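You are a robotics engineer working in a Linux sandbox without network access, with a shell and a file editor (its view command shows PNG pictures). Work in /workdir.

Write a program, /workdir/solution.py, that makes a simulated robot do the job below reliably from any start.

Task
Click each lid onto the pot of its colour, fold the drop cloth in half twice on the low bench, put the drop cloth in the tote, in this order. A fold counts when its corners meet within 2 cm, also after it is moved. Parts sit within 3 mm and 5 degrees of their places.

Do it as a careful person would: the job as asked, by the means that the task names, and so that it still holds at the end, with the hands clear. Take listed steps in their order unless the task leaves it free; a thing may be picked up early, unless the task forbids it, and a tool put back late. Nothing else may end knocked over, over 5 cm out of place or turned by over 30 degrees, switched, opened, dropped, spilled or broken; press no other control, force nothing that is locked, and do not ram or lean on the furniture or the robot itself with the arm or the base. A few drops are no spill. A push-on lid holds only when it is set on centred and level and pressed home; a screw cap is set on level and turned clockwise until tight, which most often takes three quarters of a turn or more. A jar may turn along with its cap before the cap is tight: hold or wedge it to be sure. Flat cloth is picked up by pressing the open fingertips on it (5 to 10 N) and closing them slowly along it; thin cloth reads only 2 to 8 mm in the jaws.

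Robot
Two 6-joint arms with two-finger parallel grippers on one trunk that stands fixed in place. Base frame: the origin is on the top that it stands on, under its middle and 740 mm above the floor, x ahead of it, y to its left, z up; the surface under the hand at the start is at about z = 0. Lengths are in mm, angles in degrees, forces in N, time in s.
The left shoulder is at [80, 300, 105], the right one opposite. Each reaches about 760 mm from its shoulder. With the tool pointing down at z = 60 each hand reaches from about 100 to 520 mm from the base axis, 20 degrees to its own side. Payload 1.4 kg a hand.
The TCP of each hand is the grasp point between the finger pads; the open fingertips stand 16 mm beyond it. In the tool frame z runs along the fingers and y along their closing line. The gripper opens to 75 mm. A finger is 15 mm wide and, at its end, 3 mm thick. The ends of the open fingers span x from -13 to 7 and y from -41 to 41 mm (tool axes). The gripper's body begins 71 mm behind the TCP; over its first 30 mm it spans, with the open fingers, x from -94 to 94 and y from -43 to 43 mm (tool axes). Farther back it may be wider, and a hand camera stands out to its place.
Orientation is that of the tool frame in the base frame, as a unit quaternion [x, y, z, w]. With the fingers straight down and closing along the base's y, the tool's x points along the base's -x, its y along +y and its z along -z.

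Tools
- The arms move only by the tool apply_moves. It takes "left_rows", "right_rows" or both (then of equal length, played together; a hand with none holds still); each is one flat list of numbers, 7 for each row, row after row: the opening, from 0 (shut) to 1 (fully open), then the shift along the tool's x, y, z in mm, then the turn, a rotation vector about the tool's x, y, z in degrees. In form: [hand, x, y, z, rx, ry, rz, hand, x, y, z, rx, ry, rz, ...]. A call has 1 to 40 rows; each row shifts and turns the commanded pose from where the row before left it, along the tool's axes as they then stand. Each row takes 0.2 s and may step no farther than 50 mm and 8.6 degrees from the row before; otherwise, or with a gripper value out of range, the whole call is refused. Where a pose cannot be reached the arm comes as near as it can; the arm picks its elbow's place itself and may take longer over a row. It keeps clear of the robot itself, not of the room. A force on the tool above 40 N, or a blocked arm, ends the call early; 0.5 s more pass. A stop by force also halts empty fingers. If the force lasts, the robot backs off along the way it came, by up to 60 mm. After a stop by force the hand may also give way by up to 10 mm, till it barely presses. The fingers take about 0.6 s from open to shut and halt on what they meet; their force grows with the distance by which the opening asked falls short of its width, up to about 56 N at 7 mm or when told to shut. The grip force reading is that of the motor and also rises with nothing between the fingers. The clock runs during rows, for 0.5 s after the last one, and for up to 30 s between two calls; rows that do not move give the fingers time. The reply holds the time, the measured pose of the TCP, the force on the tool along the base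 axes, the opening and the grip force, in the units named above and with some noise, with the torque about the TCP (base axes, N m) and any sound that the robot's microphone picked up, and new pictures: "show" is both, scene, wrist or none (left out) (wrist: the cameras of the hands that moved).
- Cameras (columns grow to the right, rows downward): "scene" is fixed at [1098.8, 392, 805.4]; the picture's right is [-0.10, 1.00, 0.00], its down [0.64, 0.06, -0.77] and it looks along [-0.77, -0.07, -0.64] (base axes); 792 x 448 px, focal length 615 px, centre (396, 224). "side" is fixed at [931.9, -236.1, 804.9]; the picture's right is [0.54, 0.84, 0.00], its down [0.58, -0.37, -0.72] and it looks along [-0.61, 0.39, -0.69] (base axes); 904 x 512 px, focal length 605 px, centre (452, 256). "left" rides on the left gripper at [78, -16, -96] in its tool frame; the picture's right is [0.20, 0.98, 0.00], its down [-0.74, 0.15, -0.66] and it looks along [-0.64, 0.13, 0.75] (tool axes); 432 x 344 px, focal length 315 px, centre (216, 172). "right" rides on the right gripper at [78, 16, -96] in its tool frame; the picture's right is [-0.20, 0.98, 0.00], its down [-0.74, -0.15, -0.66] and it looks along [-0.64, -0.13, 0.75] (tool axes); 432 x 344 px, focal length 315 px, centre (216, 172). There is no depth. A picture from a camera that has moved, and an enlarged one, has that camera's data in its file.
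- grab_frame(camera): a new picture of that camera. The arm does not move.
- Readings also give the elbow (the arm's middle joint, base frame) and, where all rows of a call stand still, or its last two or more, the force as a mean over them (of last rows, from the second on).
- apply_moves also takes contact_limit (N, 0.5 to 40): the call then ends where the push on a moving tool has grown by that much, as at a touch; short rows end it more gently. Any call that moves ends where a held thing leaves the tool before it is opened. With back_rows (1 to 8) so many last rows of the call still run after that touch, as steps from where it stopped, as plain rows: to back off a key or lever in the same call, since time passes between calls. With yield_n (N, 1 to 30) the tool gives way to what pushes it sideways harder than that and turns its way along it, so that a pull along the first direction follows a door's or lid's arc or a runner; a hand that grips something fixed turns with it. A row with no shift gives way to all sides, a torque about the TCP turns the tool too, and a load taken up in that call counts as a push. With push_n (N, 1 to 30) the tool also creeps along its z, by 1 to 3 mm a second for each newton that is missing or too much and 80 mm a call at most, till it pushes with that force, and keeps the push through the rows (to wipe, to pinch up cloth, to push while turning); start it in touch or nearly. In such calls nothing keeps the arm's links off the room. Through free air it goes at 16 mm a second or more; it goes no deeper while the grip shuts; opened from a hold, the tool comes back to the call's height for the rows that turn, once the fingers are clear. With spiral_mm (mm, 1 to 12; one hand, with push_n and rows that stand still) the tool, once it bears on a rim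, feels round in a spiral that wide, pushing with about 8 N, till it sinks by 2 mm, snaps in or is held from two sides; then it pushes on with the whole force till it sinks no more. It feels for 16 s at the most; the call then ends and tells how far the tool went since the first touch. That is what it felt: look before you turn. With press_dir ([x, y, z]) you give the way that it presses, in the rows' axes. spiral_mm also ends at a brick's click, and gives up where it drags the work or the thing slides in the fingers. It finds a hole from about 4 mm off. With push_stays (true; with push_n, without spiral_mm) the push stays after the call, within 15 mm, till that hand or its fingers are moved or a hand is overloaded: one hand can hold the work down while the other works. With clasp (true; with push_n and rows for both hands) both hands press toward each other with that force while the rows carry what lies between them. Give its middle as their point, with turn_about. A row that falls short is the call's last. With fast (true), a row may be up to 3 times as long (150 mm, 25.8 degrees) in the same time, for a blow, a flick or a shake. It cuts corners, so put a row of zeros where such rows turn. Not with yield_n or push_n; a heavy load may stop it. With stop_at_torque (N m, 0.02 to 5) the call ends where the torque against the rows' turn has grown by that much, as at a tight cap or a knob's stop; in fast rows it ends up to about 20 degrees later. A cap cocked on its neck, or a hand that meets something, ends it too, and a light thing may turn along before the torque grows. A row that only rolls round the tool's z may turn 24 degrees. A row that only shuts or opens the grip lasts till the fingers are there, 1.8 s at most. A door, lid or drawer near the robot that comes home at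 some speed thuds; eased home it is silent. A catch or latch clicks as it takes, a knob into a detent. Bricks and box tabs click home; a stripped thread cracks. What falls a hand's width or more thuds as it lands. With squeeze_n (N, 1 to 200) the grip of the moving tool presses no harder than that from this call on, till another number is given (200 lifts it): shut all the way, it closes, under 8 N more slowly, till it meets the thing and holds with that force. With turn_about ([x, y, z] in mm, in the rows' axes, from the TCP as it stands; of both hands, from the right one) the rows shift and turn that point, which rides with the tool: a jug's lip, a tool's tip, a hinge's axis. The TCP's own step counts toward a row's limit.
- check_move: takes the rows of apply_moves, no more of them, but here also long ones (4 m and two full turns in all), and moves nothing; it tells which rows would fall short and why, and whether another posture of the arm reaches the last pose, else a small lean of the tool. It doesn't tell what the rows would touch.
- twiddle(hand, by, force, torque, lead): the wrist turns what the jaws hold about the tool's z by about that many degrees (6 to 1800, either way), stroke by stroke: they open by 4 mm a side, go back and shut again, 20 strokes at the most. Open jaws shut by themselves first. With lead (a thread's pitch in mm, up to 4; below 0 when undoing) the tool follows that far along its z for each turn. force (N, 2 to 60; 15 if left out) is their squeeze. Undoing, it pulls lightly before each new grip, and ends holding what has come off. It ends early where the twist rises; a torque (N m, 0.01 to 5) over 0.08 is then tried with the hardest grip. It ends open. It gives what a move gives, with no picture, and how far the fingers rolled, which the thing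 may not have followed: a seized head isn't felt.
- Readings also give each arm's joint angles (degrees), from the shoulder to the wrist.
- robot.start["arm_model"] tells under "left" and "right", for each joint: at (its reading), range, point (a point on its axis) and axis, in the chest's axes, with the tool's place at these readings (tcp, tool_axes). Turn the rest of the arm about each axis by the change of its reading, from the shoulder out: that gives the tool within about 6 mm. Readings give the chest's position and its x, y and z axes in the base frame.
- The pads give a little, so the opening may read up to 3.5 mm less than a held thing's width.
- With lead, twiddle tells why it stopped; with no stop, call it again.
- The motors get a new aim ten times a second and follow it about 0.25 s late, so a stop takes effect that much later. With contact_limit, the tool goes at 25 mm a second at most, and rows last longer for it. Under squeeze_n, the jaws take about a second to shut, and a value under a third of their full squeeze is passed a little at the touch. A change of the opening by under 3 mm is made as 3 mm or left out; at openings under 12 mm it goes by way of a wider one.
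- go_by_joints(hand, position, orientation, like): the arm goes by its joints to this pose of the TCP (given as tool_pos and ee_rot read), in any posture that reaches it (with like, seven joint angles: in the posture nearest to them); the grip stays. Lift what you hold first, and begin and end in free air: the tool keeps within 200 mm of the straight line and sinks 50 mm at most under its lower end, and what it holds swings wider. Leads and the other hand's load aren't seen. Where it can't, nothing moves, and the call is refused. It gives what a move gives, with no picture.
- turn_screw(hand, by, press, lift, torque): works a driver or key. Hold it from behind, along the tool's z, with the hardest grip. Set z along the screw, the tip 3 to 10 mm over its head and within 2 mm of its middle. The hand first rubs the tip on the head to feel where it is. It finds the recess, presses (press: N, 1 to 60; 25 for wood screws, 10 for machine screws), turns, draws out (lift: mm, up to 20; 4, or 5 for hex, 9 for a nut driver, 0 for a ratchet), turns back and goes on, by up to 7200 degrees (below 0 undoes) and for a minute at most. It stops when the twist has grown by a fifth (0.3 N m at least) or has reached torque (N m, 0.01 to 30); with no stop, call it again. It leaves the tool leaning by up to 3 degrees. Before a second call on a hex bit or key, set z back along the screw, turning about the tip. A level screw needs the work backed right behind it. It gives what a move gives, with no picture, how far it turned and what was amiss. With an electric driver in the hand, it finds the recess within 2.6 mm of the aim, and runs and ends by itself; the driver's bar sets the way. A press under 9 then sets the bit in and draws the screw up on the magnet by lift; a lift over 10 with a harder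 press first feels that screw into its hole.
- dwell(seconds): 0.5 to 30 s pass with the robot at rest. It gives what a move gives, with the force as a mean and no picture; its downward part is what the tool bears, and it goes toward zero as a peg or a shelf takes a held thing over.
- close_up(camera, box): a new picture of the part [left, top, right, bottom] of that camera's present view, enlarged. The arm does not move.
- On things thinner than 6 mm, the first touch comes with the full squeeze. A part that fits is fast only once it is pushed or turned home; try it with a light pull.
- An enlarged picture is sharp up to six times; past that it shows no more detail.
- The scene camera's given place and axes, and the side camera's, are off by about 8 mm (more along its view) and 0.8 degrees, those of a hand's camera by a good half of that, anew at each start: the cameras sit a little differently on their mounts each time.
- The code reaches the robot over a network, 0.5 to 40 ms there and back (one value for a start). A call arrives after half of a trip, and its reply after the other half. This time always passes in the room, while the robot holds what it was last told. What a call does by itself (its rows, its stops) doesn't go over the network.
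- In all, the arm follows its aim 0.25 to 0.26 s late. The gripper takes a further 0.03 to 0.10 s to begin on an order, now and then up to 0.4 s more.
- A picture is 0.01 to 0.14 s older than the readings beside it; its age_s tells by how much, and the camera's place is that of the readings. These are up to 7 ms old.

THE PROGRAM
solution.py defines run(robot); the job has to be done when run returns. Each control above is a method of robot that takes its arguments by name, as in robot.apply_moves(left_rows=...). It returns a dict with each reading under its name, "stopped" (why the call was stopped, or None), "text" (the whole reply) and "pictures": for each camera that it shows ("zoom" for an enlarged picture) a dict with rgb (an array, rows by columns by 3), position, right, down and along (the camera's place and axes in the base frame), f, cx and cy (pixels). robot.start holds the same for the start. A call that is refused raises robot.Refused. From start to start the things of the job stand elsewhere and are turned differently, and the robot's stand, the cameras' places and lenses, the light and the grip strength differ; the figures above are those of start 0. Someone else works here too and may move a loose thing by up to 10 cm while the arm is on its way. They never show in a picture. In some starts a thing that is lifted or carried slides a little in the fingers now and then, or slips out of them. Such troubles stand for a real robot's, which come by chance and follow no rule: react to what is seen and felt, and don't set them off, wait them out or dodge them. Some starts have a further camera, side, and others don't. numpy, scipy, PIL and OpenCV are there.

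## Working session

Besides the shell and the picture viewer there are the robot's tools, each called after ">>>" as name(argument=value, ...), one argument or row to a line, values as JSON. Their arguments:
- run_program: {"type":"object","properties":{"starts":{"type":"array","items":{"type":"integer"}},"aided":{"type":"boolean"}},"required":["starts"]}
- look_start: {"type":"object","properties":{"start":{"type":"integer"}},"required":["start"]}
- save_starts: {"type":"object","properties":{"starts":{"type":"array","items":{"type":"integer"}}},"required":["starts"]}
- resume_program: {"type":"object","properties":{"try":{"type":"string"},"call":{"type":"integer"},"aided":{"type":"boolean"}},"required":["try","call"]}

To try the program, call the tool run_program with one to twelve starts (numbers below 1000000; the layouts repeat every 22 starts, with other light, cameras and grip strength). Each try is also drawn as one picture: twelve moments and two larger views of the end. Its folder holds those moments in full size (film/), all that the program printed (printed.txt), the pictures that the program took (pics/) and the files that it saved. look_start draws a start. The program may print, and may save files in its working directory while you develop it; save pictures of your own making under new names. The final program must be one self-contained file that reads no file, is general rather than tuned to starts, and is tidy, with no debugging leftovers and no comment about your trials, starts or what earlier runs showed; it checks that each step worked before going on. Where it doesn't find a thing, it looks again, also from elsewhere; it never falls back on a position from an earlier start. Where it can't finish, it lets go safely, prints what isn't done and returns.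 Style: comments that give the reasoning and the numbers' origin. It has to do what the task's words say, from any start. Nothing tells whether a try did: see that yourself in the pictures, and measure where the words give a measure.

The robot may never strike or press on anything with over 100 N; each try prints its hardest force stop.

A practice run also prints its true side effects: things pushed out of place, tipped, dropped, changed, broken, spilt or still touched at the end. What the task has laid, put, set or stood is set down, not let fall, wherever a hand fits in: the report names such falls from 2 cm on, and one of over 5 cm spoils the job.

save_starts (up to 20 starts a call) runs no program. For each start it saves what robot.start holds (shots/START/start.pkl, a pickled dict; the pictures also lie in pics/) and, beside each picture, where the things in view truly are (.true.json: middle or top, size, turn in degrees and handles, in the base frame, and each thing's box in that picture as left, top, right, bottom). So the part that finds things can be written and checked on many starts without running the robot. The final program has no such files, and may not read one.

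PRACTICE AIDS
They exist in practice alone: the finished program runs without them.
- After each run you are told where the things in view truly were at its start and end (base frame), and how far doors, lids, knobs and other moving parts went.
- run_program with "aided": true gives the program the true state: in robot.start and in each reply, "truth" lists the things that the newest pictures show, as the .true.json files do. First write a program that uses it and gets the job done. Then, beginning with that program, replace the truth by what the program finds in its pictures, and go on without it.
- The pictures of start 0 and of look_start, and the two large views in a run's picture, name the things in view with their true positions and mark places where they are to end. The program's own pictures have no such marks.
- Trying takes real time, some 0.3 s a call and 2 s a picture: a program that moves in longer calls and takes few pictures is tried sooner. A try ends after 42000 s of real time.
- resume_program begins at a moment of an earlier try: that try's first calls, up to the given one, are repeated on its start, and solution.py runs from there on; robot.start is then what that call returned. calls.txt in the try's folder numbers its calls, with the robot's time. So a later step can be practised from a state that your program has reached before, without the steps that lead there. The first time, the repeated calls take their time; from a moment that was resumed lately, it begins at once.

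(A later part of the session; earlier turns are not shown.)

View /workdir/view/a.png

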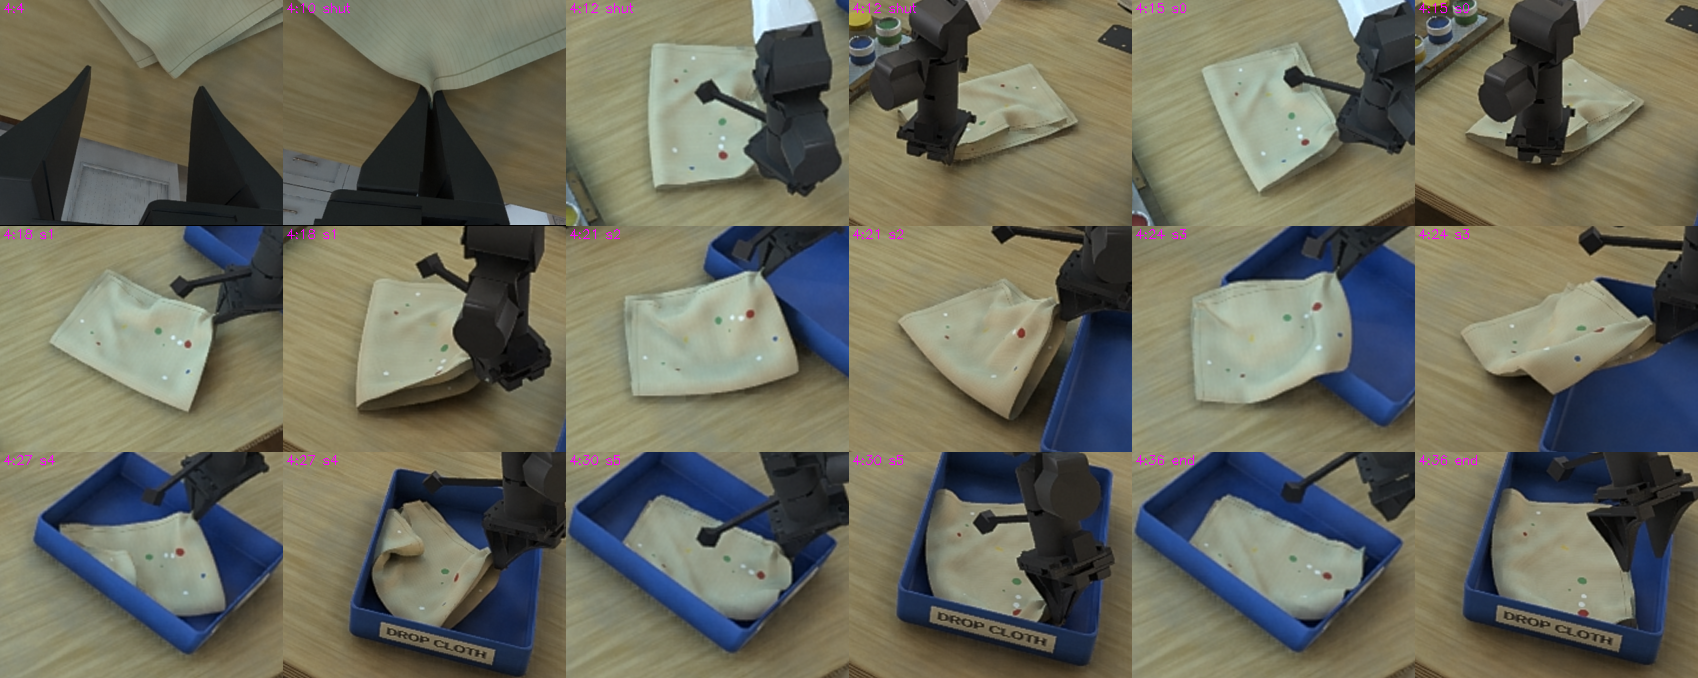

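```bash
cd /workdir; cat exp/cross.py exp/lab_cross.py | cut -c1-260; grep -vE 'carry|!' runs/059_start4/notes.txt | cut -c1-210 | head -80
```

```text
def cross(m,arm,corner,inner,outer,tilt,follow,force):
    w=along(corner.inward);opening=inner+outer;place=corner.place+(inner-outer)/2*w
    opts=[]
    for s in (-1,1):
        c,t=m.strain_at_bench(arm,place,corner.inward+s*np.pi/2,spread=0,opening=opening);opts.append((c[0],s,t[0]))
    c,s,tool=min(opts,key=lambda o:o[0])
    tool=from_rotvec(np.cross(w,UP)*tilt*DEG)@tool
    m.set_jaws({arm:opening},2)
    m.among(m.drapes(25),lambda:m.travel(arm,arm.for_tip(place+42*UP,tool)))
    m.straight(arm,place+8*UP-tool@TIP,tool,speed=50,rest=1);m.settle(arm,place+7*UP,2,3)
    m.dip(arm,arm.tip[2]-place[2]);rest=arm.aim;m.bear(arm,-force*UP,rest)
    note('pressed',arm.tip-place,m.reply[arm.name+'_force'],'level',np.arcsin(arm.pose[1][2,1])/DEG,'s',s);keep(m,m.hand_shot(arm),'pressed')
    J=arm.jacobian(arm.q,arm.tip);step=np.r_[np.linalg.solve(J[:,:3],follow*w),0,0,0]
    t=np.clip(np.arange(1,9)/5,0,1)[:,None];stir=np.outer(np.arange(8)%2,np.eye(6)[5])*0.3*DEG
    m.send({arm:arm.aim+stir+t*step},{arm:np.zeros(8)},squeeze_n=50)
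    m.bear(arm,0*UP,rest+step,2);arm.wish=tool
    note('shut',(arm.tip-place)@turn(2,corner.inward),arm.opening,arm.squeeze)
def cross(m,arm,corner,inner,outer,tilt,follow,force):
    w=along(corner.inward);opening=inner+outer;place=corner.place+(inner-outer)/2*w
    opts=[]
    for s in (-1,1):
        c,t=m.strain_at_bench(arm,place,corner.inward+s*np.pi/2,spread=0,opening=opening);opts.append((c[0],s,t[0]))
    c,s,tool=min(opts,key=lambda o:o[0])
    tool=from_rotvec(np.cross(w,UP)*tilt*DEG)@tool
    m.set_jaws({arm:opening},2)
    m.among(m.drapes(25),lambda:m.travel(arm,arm.for_tip(place+42*UP,tool)))
    m.straight(arm,place+8*UP-tool@TIP,tool,speed=50,rest=1);m.settle(arm,place+7*UP,2,3)
    m.dip(arm,arm.tip[2]-place[2]);rest=arm.aim;m.bear(arm,-force*UP,rest)
    note('pressed',arm.tip-place,m.reply[arm.name+'_force'],'level',np.arcsin(arm.pose[1][2,1])/DEG,'s',s);keep(m,m.hand_shot(arm),'pressed')
    J=arm.jacobian(arm.q,arm.tip);step=np.r_[np.linalg.solve(J[:,:3],follow*w),0,0,0]
    t=np.clip(np.arange(1,9)/5,0,1)[:,None];stir=np.outer(np.arange(8)%2,np.eye(6)[5])*0.3*DEG
    m.send({arm:arm.aim+stir+t*step},{arm:np.zeros(8)},squeeze_n=50)
    m.bear(arm,0*UP,rest+step,2);arm.wish=tool
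    note('shut',(arm.tip-place)@turn(2,corner.inward),arm.opening,arm.squeeze)
def main(robot):
    m=load(robot,'049_start4',Folder,'once');m.take(robot.start)
    lower=m.lower;far,near=m.far,m.near;arm=near
    m.among(m.drapes(50),lambda:m.park(lower[far].place[None],[far]))
    for ks,c0,*p in [((0,3),lower[near],32,8,4,0,8),((1,2),lower[far],45,8,4,0,8),((0,3),lower[near],32,8,8,14,8),((0,3),lower[near],45,8,4,20,10),((1,2),lower[far],32,8,8,14,8)]:
        try:
            keep(m,m.hand_shot(arm),'x') if 0 else None
            see(m,'next');t=truth_corners(m)[list(ks)];c=Corner(t[0],c0.inward);R=turn(2,c.inward);out=[(t-c.place)@R]
            def rec(tag):
                keep(m,m.hand_shot(arm),'%s %s'%(p,tag));out.append((truth_corners(m)[list(ks)]-arm.tip)@R)
            cross(m,arm,c,*p);rec('shut');o=arm.opening;start=arm.tip
            if o>0.4:
                m.carry({arm:[start+15*along(c.inward)+50*UP]});rec('up')
                m.carry({arm:[at_height(start,20),at_height(start,7)]},speed=60,rest=1)
            m.let_go([arm],60);keep(m,m.hand_shot(arm),'rel');out.append((truth_corners(m)[list(ks)]-c.place)@R)
            note('LAB',ks,p,'o',o,*[str(x.round().astype(int).tolist()) for x in out])
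        except Trouble as t: note('TROUBLE',t)
3: ## next t=887 [[370, 401, 1], [223, 77, 2], [217, 89, 12], [376, 392, 3]] sides [355  16 342  11] []
9: pressed [-2.   0.1 -2.6] [-0.2, -0.2, 6.1] level -3.50 s 1
12: shut [ 3.8 -1.6 -0.9] 2.40 59.40
19: LAB (0, 3) [32, 8, 4, 0, 8] o 2.40 [[0, 0, 0], [11, 2, 2]] [[4, 1, 7], [4, -1, 9]] [[2, 0, 6], [1, -2, 7]] [[-11, -1, 2], [-9, -6, 1]]
21: ## next t=911 [[365, 411, 3], [223, 91, 2], [215, 105, 13], [361, 407, 2]] sides [350  19 335   5] []
28: pressed [-1.6  0.6  1.2] [0.2, 1.3, 9.5] level 3.78 s -1
31: shut [3.8 0.5 1.6] 2.00 58.50
38: LAB (1, 2) [45, 8, 4, 0, 8] o 2.00 [[0, 0, 1], [-2, 16, 12]] [[1, -2, 5], [-15, 9, 22]] [[1, -1, 5], [-11, 16, 22]] [[-5, 0, 18], [-5, 21, 28]]
40: ## next t=936 [[353, 402, 1], [218, 89, 19], [210, 108, 29], [350, 401, 1]] sides [341  22 325   3] []
46: pressed [-1.3  0.2 -0.7] [-1.6, 0.0, 6.5] level -8.45 s 1
49: shut [ 7.8 -1.4 -0.4] 1.70 58.70
56: LAB (0, 3) [32, 8, 8, 14, 8] o 1.70 [[0, 0, 0], [0, -3, 0]] [[-1, 0, 0], [-1, -2, 2]] [[-38, 4, -49], [2, -3, 1]] [[-2, 0, 0], [4, -4, 2]]
58: ## next t=958 [[352, 404, 1], [218, 91, 19], [209, 110, 29], [351, 397, 3]] sides [340  23 321   7] []
64: pressed [-2.9  0.1 -2.5] [1.2, 0.5, 11.9] level -3.17 s 1
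67: shut [13.7 -3.  -1.5] 2.70 58.60
74: LAB (0, 3) [45, 8, 4, 20, 10] o 2.70 [[0, 0, 0], [6, -4, 2]] [[1, 3, 1], [1, 0, 3]] [[1, 2, 0], [1, -1, 3]] [[4, 3, 13], [4, -7, 5]]
76: ## next t=977 [[356, 401, 14], [217, 97, 19], [208, 116, 28], [347, 398, 6]] sides [334  22 315  12] []
81: pressed [-2.8  3.1  2.4] [0.0, 0.1, 11.7] level 7.84 s -1
84: shut [7.8 5.8 1.5] 2.00 59.30
91: LAB (1, 2) [32, 8, 8, 14, 8] o 2.00 [[0, 0, 18], [-1, 21, 27]] [[-3, 0, 17], [-16, 9, 15]] [[-1, 2, 17], [-7, 16, 27]] [[-12, 6, 13], [-8, 15, 19]]
```

```bash
cd /workdir; cat exp/lab_pinch.py exp/lab_sweep.py | cut -c1-240; for d in runs/05[0-8]_*; do echo "== $d"; grep -E 'LAB|## (folded|end|once|twice)' $d/notes.txt | cut -c1-230; done
```

```text
def V(*a): return np.array(a,float)
def truth_corners(m): return np.array([t for t in m.robot.truth if t['name']=='drop cloth'][0]['own_corners'])
def see(m,text):
    if not m.robot.truth: return note('##',text,'t=%.0f'%m.reply['clock'])
    t=[]
    for s in m.fixed_shots():
        keep(m,s,text);t=[t for t in m.robot.truth if t['name']=='drop cloth'] or t
    if not t: note('##',text,'not in view');return
    c=np.array(t[0]['own_corners'])
    note('##',text,'t=%.0f'%m.reply['clock'],c.astype(int).tolist(),'sides',norm(c-np.roll(c,-1,0)).astype(int),[(a.name[0],int(norm(c-a.tip).argmin()),int(norm(c-a.tip).min()),a.opening,'F' if a.hold.fit else 'N' if a.hold.neat else 'r') f
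def main(robot):
    m=load(robot,'044_start4',Folder,'short');m.take(robot.start)
    for a in m.arms: a.low[2]=-57*DEG
    far,near=m.far,m.near
    frame=m.plan_fold(SHORT, m.span_of(SHORT), LONG, m.strain_at_side)
    lower=m.double_over(frame,SHORT,LONG)
    frame=m.frame_of({a:c.place for a,c in lower.items()})
    m.carry_edge(frame,346,305,[(90,50),(130,13)],speed=80,rest=2)
    see(m,'held')
    m.let_go(m.arms,45)
    for a in m.arms: keep(m,m.hand_shot(a),'rel')
    see(m,'released')
    m.carry({a:[at_height(a.tip,110)] for a in m.arms})
    m.among(m.drapes(50),lambda:m.park(frame(0)[None],[far]))
    m.lower=lower;save(m,'lab')
    arm=near
    for inset,ahead,drop in [(18,0,4),(18,12,4),(26,0,4),(26,14,4),(18,0,14),(26,0,14),(18,12,14),(26,14,14)]:
      for k,c0 in ((1,lower[far]),(0,lower[near])):
        try:
            c=Corner(truth_corners(m)[k],c0.inward)
            tool,chart=m.approach(arm,c,inset,spread=30)
            cs=[x for x in chart.corners(c.place,30,c.inward,32*DEG) if x.flat]
            true=truth_corners(m)[k]
            if cs: c=cs[0];off=c.place-at_height(true,1)
            else: off=np.zeros(3)
            R=turn(2,c.inward);place=c.place+inset*along(c.inward);out=[]
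            def rec(tag,ref=None):
                keep(m,m.hand_shot(arm),'%d/%d/%d/%d %s'%(k,inset,ahead,drop,tag));out.append((truth_corners(m)[k]+off-(arm.tip if ref is None else ref))@R)
            m.squeeze_on(arm,place,tool,ahead=ahead*along(c.inward));moved=(arm.tip-place)@R;o=arm.opening
            rec('shut')
            m.carry({arm:[place+20*along(c.inward)+60*UP]});rec('up')
            back=c0.place+inset*along(c0.inward)+drop*UP
            m.carry({arm:[back+12*UP,back+2*UP]},speed=60,rest=1);m.settle(arm,back,2,3)
            tip=arm.tip;m.let_go([arm],45);rec('rel',at_height(tip,0))
            note('LAB c%d inset %d ahead %d drop %d flat %d o %.1f moved'%(k,inset,ahead,drop,bool(cs),o),moved,'shut/up/rel',*out)
        except Trouble as t: note('TROUBLE',t)
def snap(m,p,yaw,tag):
    m.set_jaws({m.near:JAW})
    s=m.look_at(m.near,p,yaw,m.drapes(45),220)
    if s: keep(m,s,tag)
    return s
def sweep(m,corner,z,back=75,past=15,opening=0):
    a=m.near;w=along(corner.inward)
    p0,p1=corner.place+back*w,corner.place-past*w
    best=min((m.strain_at_bench(a,corner.place+30*w,corner.inward+k*np.pi/2,spread=15,opening=10) for k in KS),key=lambda r:r[0][0])
    tool=best[1][0];note('sweep',corner,yaw_of(tool)/DEG,best[0])
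    m.set_jaws({a:opening},2)
    m.among(m.drapes(35),lambda:m.travel(a,a.for_tip(at_height(p0,50),tool)))
    a.wish=tool
    m.carry({a:[at_height(p0,z+1)]},speed=50,rest=1);m.settle(a,at_height(p0,z),1.5,3)
    keep(m,m.hand_shot(a),'before')
    m.carry({a:[at_height((p0+p1)/2,z)]},speed=50);note('mid',a.tip,m.reply['left_force']);keep(m,m.hand_shot(a),'mid')
    m.carry({a:[at_height(p1,z)]},speed=50);note('end',a.tip,m.reply['left_force'])
    m.carry({a:[at_height(p1-10*w,70)]})
def main(robot):
    m=load(robot,'052_start4',Folder,'twice');m.take(robot.start);side=m.side
    for p,inward in ((side(212,10),side.yaw+135*DEG),(side(215,243),side.yaw-135*DEG)):
        s=snap(m,p,heading(p-m.near.base),'look')
        c=m.chart(s,p,90,.75).stack(Corner(p,inward),30) or Corner(p,inward)
        sweep(m,c,Z)
        snap(m,p,heading(p-m.near.base),'after')
    m.among(m.drapes(50),lambda:m.park(np.array([side(215,0),side(215,220),side(50,0),side(50,220)])))
    see(m,'swept');note([side.measure(p) for p in truth_corners(m)])
== runs/050_start4
== runs/051_start4
== runs/052_start4
55: ## folded t=953 [[307, 279, 1], [307, 263, 15], [310, 276, 22], [312, 270, 2]] sides [21 15 20 10] []
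== runs/053_start4
53: ## folded t=974 [[303, 265, 1], [303, 245, 6], [293, 232, 33], [308, 252, 2]] sides [20 31 39 13] []
== runs/054_start4
== runs/055_start4
32: ## end t=999 [[438, 678, 10], [318, 524, 26], [331, 644, 12], [518, 503, 1]] sides [195 121 234 192] []
== runs/056_start4
33: ## end t=998 [[311, 496, 10], [311, 525, 48], [292, 502, 35], [317, 504, 23]] sides [47 32 27 16] []
== runs/057_start4
37: ## end t=998 [[310, 649, 5], [313, 643, 15], [301, 693, 9], [307, 650, 5]] sides [12 51 43  3] []
== runs/058_start4
48: ## folded t=953 [[319, 292, 1], [312, 209, 10], [306, 245, 41], [323, 283, 2]] sides [83 47 57  9] []
```

```bash
cd /workdir; cat > exp/lab_turn.py <<'EOF'
def trial(m,arm,ks,corner,inner,outer,tilt,force=7,high=11,sweep=0):
    w=along(corner.inward);R=turn(2,corner.inward);opening=inner-outer
    opts=[]
    for s in (-1,1):
        c,t=m.strain_at_bench(arm,corner.place+70*w,corner.inward+s*np.pi/2,spread=0,opening=opening);opts.append((c[0],s,t[0]))
    c,s,tool=min(opts,key=lambda o:o[0])
    tool=from_rotvec(np.cross(w,UP)*tilt*DEG)@tool
    m.set_jaws({arm:41},2)
    m.among(m.drapes(25),lambda:m.travel(arm,arm.for_tip(corner.place+15*w+42*UP,tool)))
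    seen=m.chart(m.hand_shot(arm),corner.place,80,.75).stack(corner,40) or corner
    w=along(seen.inward);place=seen.place+(inner+outer)/2*w+2*UP*(outer>0)
    m.set_jaws({arm:opening},2);out=[(truth_corners(m)[list(ks)]-seen.place)@R]
    def rec(tag,ref=None,s=1):
        keep(m,m.hand_shot(arm),'%d/%d %s'%(inner,outer,tag));out.append((truth_corners(m)[list(ks)]-(arm.tip if ref is None else ref))@R*[s,1,1])
    m.squeeze_on(arm,place,tool,force);o=arm.opening;rec('shut');start=at_height(arm.tip,0)
    m.carry({arm:[start+25*w+45*UP,start+70*w+60*UP]},speed=80);rec('up')
    end=start+150*w+high*UP
    m.carry({arm:[start+125*w+30*UP,end+2*UP]},speed=60,rest=1);m.settle(arm,end,2,3);rec('placed');tip=at_height(arm.tip,0)
    m.set_jaws({arm:24},2)
    if sweep: m.carry({arm:[arm.tip+sweep*w]},speed=40)
    m.carry({arm:[arm.tip+45*UP]},speed=80);m.set_jaws({arm:45});rec('rel',tip)
    m.carry({arm:[at_height(arm.tip,110)]})
    note('LAB',ks,(inner,outer,tilt,force,high,sweep),'o',o,*[str(x.round().astype(int).tolist()).replace(',','') for x in out])
def lab(robot,*ps):
    m=load(robot,'061_start4',Stower,'once');m.take(robot.start)
    m.among(m.drapes(50),lambda:m.park(m.lower[m.far].place[None],[m.far]))
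    for ks,arm,p in zip(((1,2),(0,3)),(m.far,m.near),ps): trial(m,m.near,ks,m.lower[arm],*p)
EOF
cat exp/lab_turn.py - <<'EOF' | sh mk.sh
def main(robot): lab(robot,(40,15,0),(34,9,0))
EOF
```

```text
(no output)
```

>>> resume_program(
  try="061_start4",
  call=659,
  aided=true,
)

```text
start 4: the program ran to its end; ended at 1127 s after 41 calls; force stops 0; side effects: none; picture: runs/065_start4/film.png
truly, at the start (base frame, mm): pot lid middle [443.0, -173.0, 19.0], turned 68.0 degrees; pot lid middle [553.0, -191.0, 19.0], turned 103.0 degrees; pot lid middle [295.0, -189.0, 19.0], turned 90.0 degrees; pot lid middle [365.0, -215.0, 19.0], turned -74.0 degrees; drop cloth middle [460.0, 177.0, 26.0], its own corners [[374.0, 268.0, 1.0], [449.0, 180.0, 1.0], [391.0, 42.0, 1.0], [525.0, 179.0, 1.0]], 17% lying open; low bench top [250.0, 230.0, 0.0], turned 90.0 degrees; tote top [398.0, 597.0, 4.0], turned 105.0 degrees; paint pot board middle [415.0, -135.0, 9.0], turned 90.0 degrees; paint pot strip middle [415.0, -99.0, 33.0], turned 90.0 degrees; tote middle [398.0, 597.0, 30.0], turned 105.0 degrees
truly, at the end (base frame, mm): pot lid middle [443.0, -173.0, 19.0], turned 68.0 degrees; pot lid middle [553.0, -191.0, 19.0], turned 103.0 degrees; pot lid middle [295.0, -189.0, 19.0], turned 90.0 degrees; pot lid middle [365.0, -215.0, 19.0], turned -74.0 degrees; drop cloth middle [411.0, 215.0, 2.0], its own corners [[385.0, 422.0, 4.0], [391.0, 169.0, 25.0], [223.0, 114.0, 6.0], [391.0, 418.0, 1.0]], 51% lying open; low bench top [250.0, 230.0, 0.0], turned 90.0 degrees; tote top [398.0, 597.0, 4.0], turned 105.0 degrees; paint pot board middle [415.0, -135.0, 9.0], turned 90.0 degrees; paint pot strip middle [415.0, -99.0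, 33.0], turned 90.0 degrees; tote middle [398.0, 597.0, 30.0], turned 105.0 degrees
```

```bash
cd /workdir/dev; grep -E 'LAB|pressed|shut' ../runs/065_start4/notes.txt| cut -c1-250; python3 ks.py 065_start4 '.' 5
```

```text
8: pressed [-3.1  1.2 -1. ] [-1.1, -0.1, 8.0] level -0.91
10: shut [ 0.3  2.1 -0.6] 1.40 58.60
20: LAB (1, 2) (40, 15, 0, 7, 11, 0) o 1.40 [[12 4 6] [2 2 2]] [[-1 0 -1] [-15 -2 -2]] [[-14 11 -6] [-87 -6 -55]] [[-13 10 -5] [-172 -9 -5]] [[-4 7 26] [-172 -9 7]]
27: pressed [-5.2 -0.4 -4. ] [0.2, 0.8, 5.3] level -0.01
29: shut [-4.7 -0.6 -3.4] 0.00 21.40
41: LAB (0, 3) (34, 9, 0, 7, 11, 0) o 0.00 [[7 -7 8] [5 -5 0]] [[1 0 1] [-13 4 1]] [[-87 18 -57] [-82 23 -60]] [[-168 34 -6] [-163 39 -9]] [[-168 34 4] [-163 39 1]]
10
```

View /workdir/view/a.png

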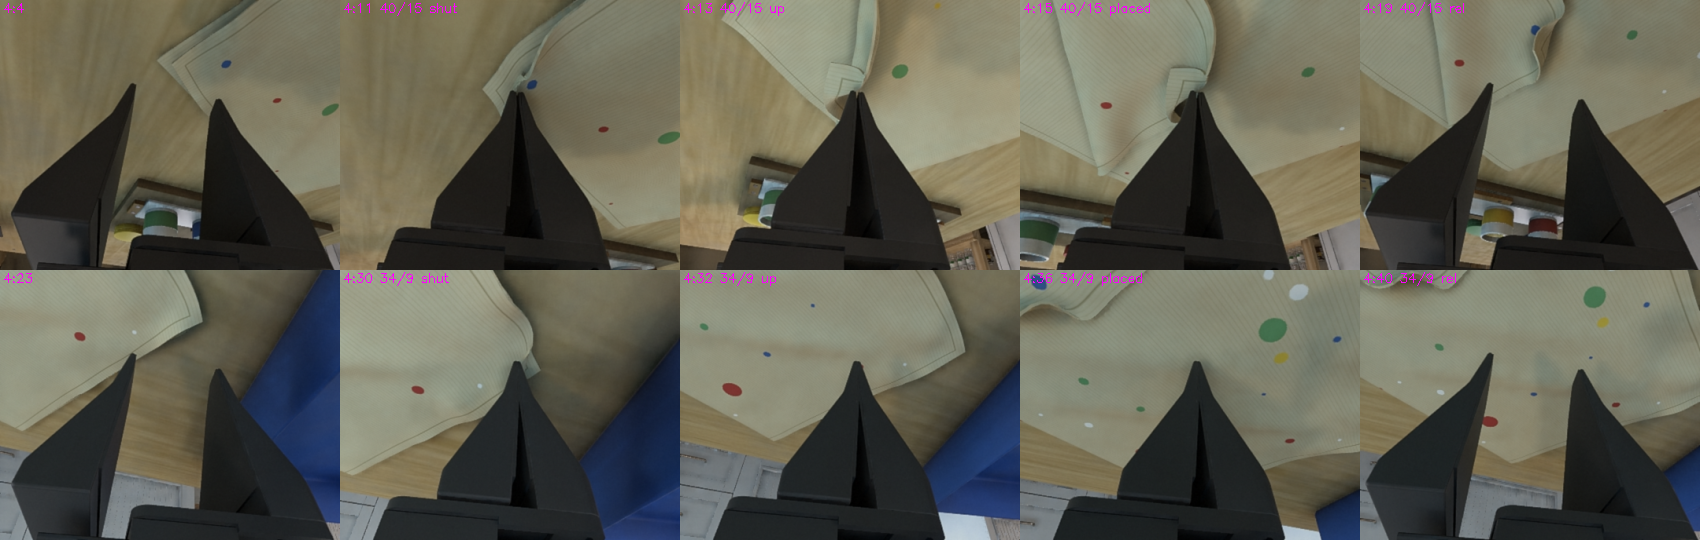

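```bash
cd /workdir; cat exp/lab_drag.py - <<'EOF' | sh mk.sh
def main(robot):
    m,frame,width,T=setup(robot);a=m.left
    c=Corner(V(514,172,1),m.lower[m.right].inward+5*DEG);p=scoop(29)
    tool,chart=m.approach(a,c,p,spread=20,both_ways=True);m.close_on(a,c,p,tool);keep(m,m.hand_shot(a),'shut');see(m,'shut');note(spread(m))
    drag(m,a,[V(535,250,20),V(480,370,40),T(-40,-140,88),T(-30,-20,80),T(20,60,55),T(115,75,20)])
    finish(m,a)
EOF
```

```text
(no output)
```

>>> resume_program(
  try="062_start4",
  call=723,
  aided=true,
)

```text
start 4: the program ran to its end; ended at 1182 s after 36 calls; force stops 0; side effects: none; picture: runs/066_start4/film.png
truly, at the start (base frame, mm): pot lid middle [443.0, -173.0, 19.0], turned 68.0 degrees; pot lid middle [553.0, -191.0, 19.0], turned 103.0 degrees; pot lid middle [295.0, -189.0, 19.0], turned 90.0 degrees; pot lid middle [365.0, -215.0, 19.0], turned -74.0 degrees; drop cloth middle [460.0, 177.0, 26.0], its own corners [[374.0, 268.0, 1.0], [449.0, 180.0, 1.0], [391.0, 42.0, 1.0], [525.0, 179.0, 1.0]], 17% lying open; low bench top [250.0, 230.0, 0.0], turned 90.0 degrees; tote top [398.0, 597.0, 4.0], turned 105.0 degrees; paint pot board middle [415.0, -135.0, 9.0], turned 90.0 degrees; paint pot strip middle [415.0, -99.0, 33.0], turned 90.0 degrees; tote middle [398.0, 597.0, 30.0], turned 105.0 degrees
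truly, at the end (base frame, mm): pot lid middle [443.0, -173.0, 19.0], turned 68.0 degrees; pot lid middle [553.0, -191.0, 19.0], turned 103.0 degrees; pot lid middle [295.0, -189.0, 19.0], turned 90.0 degrees; pot lid middle [365.0, -215.0, 19.0], turned -74.0 degrees; drop cloth middle [436.0, 521.0, 21.0], its own corners [[342.0, 367.0, 1.0], [488.0, 502.0, 37.0], [473.0, 498.0, 22.0], [345.0, 360.0, 6.0]], 30% lying open; low bench top [250.0, 230.0, 0.0], turned 90.0 degrees; tote top [398.0, 597.0, 4.0], turned 105.0 degrees; tote middle [398.0, 597.0, 30.0], turned 105.0 degrees; paint pot board middle [415.0, -135.0, 9.0], turned 90.0 degrees; paint pot strip middle [415.0, -99.0, 33.0], turned 90.0 degrees
```

```bash
cd /workdir/dev; cut -c1-200 ../runs/066_start4/notes.txt | grep -E '##|MAX|shut'; python3 ks.py 066_start4 'H|shut|s[2-5]|end' 7
```

```text
9: shut [-5.8 12.6 -0.5] 2.40 58.50
12: ## shut t=1152 [[329, 292, 3], [328, 298, 13], [333, 283, 15], [330, 295, 1]] sides [11 15 18  3] [('l', 2, 184, 2.4, 'r')]
12: MAX 19 xy 16
15: ## s0 t=1154 [[338, 296, 3], [339, 307, 4], [346, 301, 14], [338, 299, 1]] sides [11 13 15  3] [('l', 2, 195, 2.4, 'r')]
15: MAX 15 xy 11 tip [535. 250.  20.] yaw 34 want 35 clear 32
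18: ## s1 t=1158 [[335, 298, 2], [314, 323, 1], [284, 334, 1], [337, 299, 1]] sides [32 31 63  2] [('l', 3, 161, 2.4, 'r')]
18: MAX 64 xy 64 tip [480. 370.  40.] yaw 72 want 72 clear 52
21: ## s2 t=1160 [[335, 299, 2], [276, 352, 1], [244, 357, 1], [337, 300, 1]] sides [ 79  32 109   2] [('l', 1, 177, 2.4, 'r')]
21: MAX 109 xy 109 tip [393.7 455.1  88. ] yaw -259 want 102 clear 33
24: ## s3 t=1163 [[334, 300, 2], [346, 459, 1], [326, 454, 1], [336, 300, 1]] sides [159  20 154   2] [('l', 1, 142, 2.4, 'r')]
24: MAX 159 xy 159 tip [373.1 573.7  80. ] yaw -260 want 101 clear 26
27: ## s4 t=1165 [[348, 300, 2], [468, 468, 42], [449, 471, 39], [352, 294, 7]] sides [210  19 204   8] [('l', 2, 198, 2.4, 'r')]
27: MAX 212 xy 209 tip [401.2 663.8  55. ] yaw 89 want 90 clear 43
30: ## s5 t=1168 [[343, 364, 1], [488, 502, 38], [472, 498, 23], [345, 358, 6]] sides [203  22 189   8] [('l', 1, 201, 2.4, 'r')]
30: MAX 205 xy 203 tip [489.3 702.3  20. ] yaw 65 want 65 clear 14
36: ## end t=1182 [[342, 367, 1], [488, 502, 37], [473, 498, 22], [345, 360, 6]] sides [202  21 188   9] []
36: MAX 204 xy 202
14
```

View /workdir/view/a.png

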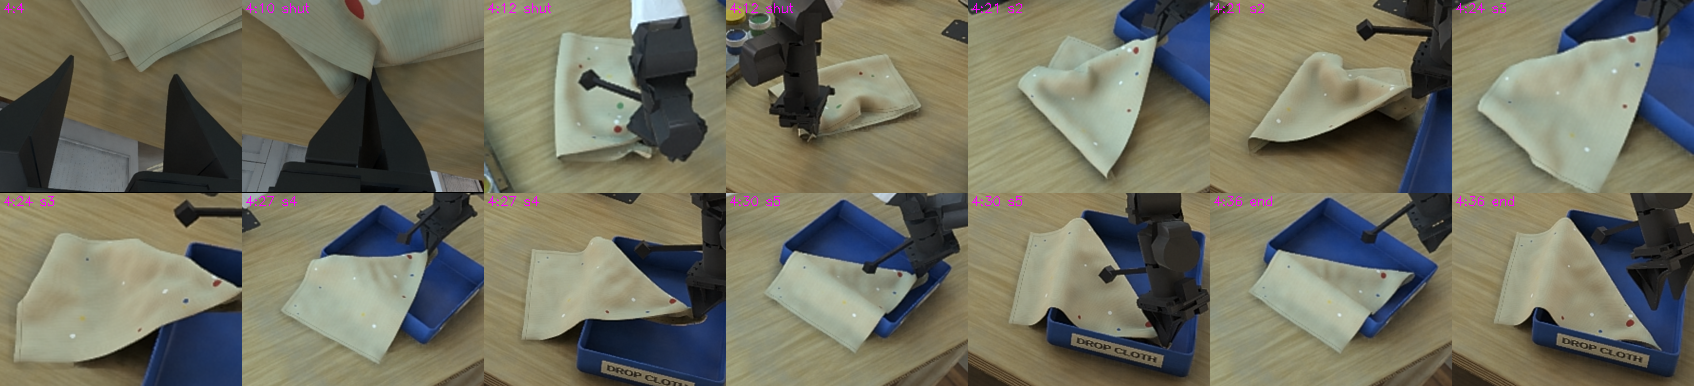

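```bash
cd /workdir; cat >> exp/lab_drag.py <<'EOF'
def wide(m,a,c,inset,opening,yaw=0,force=8,tilt=0):
    p=Pinch(inset,opening,inset,yaw*DEG,tilt*DEG);tool,chart=m.approach(a,c,p,spread=10,both_ways=True)
    tool=from_rotvec(np.cross(along(c.inward),UP)*p.tilt)@tool
    m.squeeze_on(a,p.place(c)+3*UP,tool,force);a.hold=Hold(a,c,p);keep(m,m.hand_shot(a),'shut');see(m,'shut');note(spread(m),'o',a.opening)
def iron(m,a,shift,opening=70,force=5):
    m.dip(a,a.tip[2]-6);rest=a.aim;m.bear(a,-force*UP,rest)
    step=np.r_[np.linalg.solve(a.jacobian(a.q,a.tip)[:,:3],shift),0,0,0];t=np.linspace(0,1,9)[1:]
    m.send({a:a.aim+t[:,None]*step},{a:t*opening/JAW});m.bear(a,0*UP,rest+step,2);a.hold=None
    keep(m,m.hand_shot(a),'ironed');note(spread(m))
    m.follow({a:a.inverse(*pose_line(a.pose,(a.pose[0]+80*UP,a.pose[1]),12))},80)
    m.among(m.drapes(50),lambda:m.park(m.tote.place[None],[a]));see(m,'end');note(spread(m))
EOF
cat exp/lab_drag.py - <<'EOF' | sh mk.sh
def main(robot):
    m,frame,width,T=setup(robot);a=m.left
    wide(m,a,Corner(V(514,172,1),m.lower[m.right].inward+5*DEG),54,70)
    drag(m,a,[V(505,240,20),V(470,370,40),T(-40,-140,88),T(-30,-20,80),T(20,55,55),T(100,60,20)])
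    iron(m,a,0*UP,60)
EOF
```

```text
(no output)
```

>>> resume_program(
  try="062_start4",
  call=723,
  aided=true,
)

```text
start 4: the program crashed; ended at 1174 s after 36 calls; force stops 0; side effects: drop cloth is still touched; picture: runs/067_start4/film.png
truly, at the start (base frame, mm): pot lid middle [443.0, -173.0, 19.0], turned 68.0 degrees; pot lid middle [553.0, -191.0, 19.0], turned 103.0 degrees; pot lid middle [295.0, -189.0, 19.0], turned 90.0 degrees; pot lid middle [365.0, -215.0, 19.0], turned -74.0 degrees; drop cloth middle [460.0, 177.0, 26.0], its own corners [[374.0, 268.0, 1.0], [449.0, 180.0, 1.0], [391.0, 42.0, 1.0], [525.0, 179.0, 1.0]], 17% lying open; low bench top [250.0, 230.0, 0.0], turned 90.0 degrees; tote top [398.0, 597.0, 4.0], turned 105.0 degrees; paint pot board middle [415.0, -135.0, 9.0], turned 90.0 degrees; paint pot strip middle [415.0, -99.0, 33.0], turned 90.0 degrees; tote middle [398.0, 597.0, 30.0], turned 105.0 degrees
truly, at the end (base frame, mm): pot lid middle [443.0, -173.0, 19.0], turned 68.0 degrees; pot lid middle [553.0, -191.0, 19.0], turned 103.0 degrees; pot lid middle [295.0, -189.0, 19.0], turned 90.0 degrees; pot lid middle [365.0, -215.0, 19.0], turned -74.0 degrees; drop cloth middle [439.0, 533.0, 24.0], its own corners [[330.0, 393.0, 1.0], [486.0, 501.0, 9.0], [480.0, 509.0, 5.0], [325.0, 388.0, 1.0]], 27% lying open; low bench top [250.0, 230.0, 0.0], turned 90.0 degrees; tote top [398.0, 597.0, 4.0], turned 105.0 degrees; tote middle [398.0, 597.0, 30.0], turned 105.0 degrees; paint pot board middle [415.0, -135.0, 9.0], turned 90.0 degrees; paint pot strip middle [415.0, -99.0, 33.0], turned 90.0 degrees
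Traceback (most recent call last):
  File "solution.py", line 2979, in run
    main(robot if type(robot).__name__ == 'Replay' else Recorder(robot))
    ~~~~^^^^^^^^^^^^^^^^^^^^^^^^^^^^^^^^^^^^^^^^^^^^^^^^^^^^^^^^^^^^^^^^
  File "solution.py", line 3059, in main
    iron(m,a,0*UP,60)
    ~~~~^^^^^^^^^^^^^
  File "solution.py", line 3053, in iron
    m.follow({a:a.inverse(*pose_line(a.pose,(a.pose[0]+80*UP,a.pose[1]),12))},80)
    ~~~~~~~~^^^^^^^^^^^^^^^^^^^^^^^^^^^^^^^^^^^^^^^^^^^^^^^^^^^^^^^^^^^^^^^^^^^^^
  File "solution.py", line 466, in follow
    raise Trouble(f"the {arm.name} arm cannot reach")
<run_path>.Trouble: the left arm cannot reach
```

```bash
cd /workdir; cat exp/lab_drag.py - <<'EOF' | sh mk.sh
def main(robot):
    m,frame,width,T=setup(robot);a=m.left
    c=Corner(V(309,294,1),285*DEG)
    wide(m,a,c,55,72,-90)
    drag(m,a,[V(335,290,20),V(400,380,40),T(50,-140,88),T(45,-20,80),T(0,50,55),T(-70,45,20)])
    iron(m,a,-30*along(yaw_of(a.pose[1])-a.hold.yaw),60)
EOF
```

```text
(no output)
```

>>> resume_program(
  try="062_start4",
  call=723,
  aided=true,
)

```text
start 4: the program ran to its end; ended at 1175 s after 39 calls; force stops 0; side effects: none; picture: runs/068_start4/film.png
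truly, at the start (base frame, mm): pot lid middle [443.0, -173.0, 19.0], turned 68.0 degrees; pot lid middle [553.0, -191.0, 19.0], turned 103.0 degrees; pot lid middle [295.0, -189.0, 19.0], turned 90.0 degrees; pot lid middle [365.0, -215.0, 19.0], turned -74.0 degrees; drop cloth middle [460.0, 177.0, 26.0], its own corners [[374.0, 268.0, 1.0], [449.0, 180.0, 1.0], [391.0, 42.0, 1.0], [525.0, 179.0, 1.0]], 17% lying open; low bench top [250.0, 230.0, 0.0], turned 90.0 degrees; tote top [398.0, 597.0, 4.0], turned 105.0 degrees; paint pot board middle [415.0, -135.0, 9.0], turned 90.0 degrees; paint pot strip middle [415.0, -99.0, 33.0], turned 90.0 degrees; tote middle [398.0, 597.0, 30.0], turned 105.0 degrees
truly, at the end (base frame, mm): pot lid middle [443.0, -173.0, 19.0], turned 68.0 degrees; pot lid middle [553.0, -191.0, 19.0], turned 103.0 degrees; pot lid middle [295.0, -189.0, 19.0], turned 90.0 degrees; pot lid middle [365.0, -215.0, 19.0], turned -74.0 degrees; drop cloth middle [386.0, 543.0, 20.0], its own corners [[325.0, 468.0, 1.0], [262.0, 687.0, 5.0], [283.0, 679.0, 7.0], [318.0, 449.0, 1.0]], 41% lying open; low bench top [250.0, 230.0, 0.0], turned 90.0 degrees; tote top [388.0, 615.0, 4.0], turned 106.0 degrees; tote middle [388.0, 615.0, 30.0], turned 106.0 degrees; paint pot board middle [415.0, -135.0, 9.0], turned 90.0 degrees; paint pot strip middle [415.0, -99.0, 33.0], turned 90.0 degrees
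```

```bash
cd /workdir/dev; for r in 067 068; do cut -c1-150 ../runs/${r}_start4/notes.txt | grep -E '##|MAX|shut|pressed'; python3 ks.py ${r}_start4 'H|shut|s[2-5]|end' 8; cp ../view/a.png /tmp/$r.png; done; python3 -c "
from PIL import Image;import numpy as np
a=[np.array(Image.open('/tmp/%s.png'%r)) for r in ('067','068')];Image.fromarray(np.vstack(a)).save('/workdir/view/a.png')"
```

```text
8: pressed [-1.3  1.5 -5. ] [0.2, 0.0, 8.5] level 1.23
10: shut [-5.4 11.1 -3.6] 3.10 58.80
13: ## shut t=1153 [[324, 290, 3], [317, 298, 14], [324, 283, 15], [325, 293, 1]] sides [15 16 17  3] [('l', 2, 179, 3.1, 'r')]
13: MAX 17 xy 17 o 3.10
16: ## s0 t=1155 [[330, 293, 3], [323, 306, 3], [335, 296, 12], [331, 296, 1]] sides [14 18 11  3] [('l', 2, 175, 3.1, 'r')]
16: MAX 18 xy 16 tip [505. 240.  20.] yaw 33 want 34 clear 32
19: ## s1 t=1158 [[329, 295, 2], [295, 308, 1], [306, 306, 8], [331, 296, 1]] sides [36 13 27  2] [('l', 3, 160, 3.1, 'r')]
19: MAX 38 xy 38 tip [470. 370.  40.] yaw 68 want 68 clear 54
22: ## s2 t=1161 [[331, 299, 2], [292, 341, 1], [303, 341, 8], [332, 300, 1]] sides [57 13 50  1] [('l', 2, 164, 3.1, 'r')]
22: MAX 57 xy 57 tip [393.7 455.1  88. ] yaw -265 want 96 clear 32
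25: ## s3 t=1163 [[346, 360, 2], [359, 457, 6], [362, 442, 2], [348, 359, 1]] sides [97 15 84  2] [('l', 1, 140, 3.1, 'r')]
25: MAX 99 xy 99 tip [373.1 573.7  80. ] yaw -264 want 97 clear 26
28: ## s4 t=1165 [[343, 367, 1], [442, 471, 55], [431, 469, 58], [347, 364, 1]] sides [153  11 146   5] [('l', 1, 189, 3.1, 'r')]
28: MAX 153 xy 144 tip [402.5 658.9  55. ] yaw 85 want 86 clear 47
31: ## s5 t=1168 [[331, 390, 1], [479, 499, 12], [466, 502, 5], [326, 384, 1]] sides [184  15 183   7] [('l', 2, 186, 2.7, 'r')]
31: MAX 192 xy 191 tip [478.6 684.   20. ] yaw 64 want 64 clear 15
36: MAX 197 xy 197
13
7: pressed [-3.3  2.9 -2. ] [0.3, -0.6, 8.3] level 1.24
9: shut [-4.7  6.7 -1. ] 3.40 59.00
12: ## shut t=1151 [[316, 265, 2], [308, 276, 5], [318, 252, 4], [317, 268, 1]] sides [13 26 16  3] [('l', 2, 4, 3.4, 'r')]
12: MAX 26 xy 26 o 3.40
15: ## s0 t=1153 [[336, 338, 1], [330, 318, 5], [335, 293, 21], [330, 316, 1]] sides [21 30 30 22] [('l', 2, 4, 3.4, 'r')]
15: MAX 49 xy 45 tip [335. 290.  20.] yaw 7 want 6 clear 34
18: ## s1 t=1155 [[338, 342, 1], [401, 404, 16], [400, 384, 40], [329, 319, 1]] sides [ 89  31 103  24] [('l', 2, 4, 3.4, 'r')]
18: MAX 112 xy 111 tip [400. 380.  40.] yaw -13 want -13 clear 53
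21: ## s2 t=1158 [[357, 384, 1], [490, 498, 64], [481, 479, 89], [337, 356, 1]] sides [186  32 208  34] [('l', 2, 3, 3.4, 'r')]
21: MAX 218 xy 209 tip [480.8 477.9  88. ] yaw -26 want -27 clear 33
24: ## s3 t=1160 [[357, 440, 1], [449, 614, 57], [447, 592, 81], [333, 418, 1]] sides [204  32 222  32] [('l', 2, 2, 3.4, 'r')]
24: MAX 235 xy 228 tip [445.6 592.7  80. ] yaw -6 want -6 clear 26
27: ## s4 t=1162 [[343, 458, 1], [381, 673, 30], [386, 651, 54], [330, 439, 1]] sides [220  32 225  23] [('l', 2, 1, 3.4, 'r')]
27: MAX 241 xy 239 tip [384.4 649.1  55. ] yaw 12 want 12 clear 51
30: ## s5 t=1165 [[340, 457, 1], [299, 652, 5], [318, 629, 15], [327, 441, 1]] sides [199  31 188  20] [('l', 2, 1, 3.4, 'r')]
30: MAX 213 xy 213 tip [317.9 626.5  20. ] yaw 35 want 36 clear 16
35: MAX 245 xy 245
39: ## end t=1175 [[325, 468, 1], [262, 687, 5], [283, 679, 7], [318, 449, 1]] sides [227  22 232  20] []
39: MAX 245 xy 244
15
```

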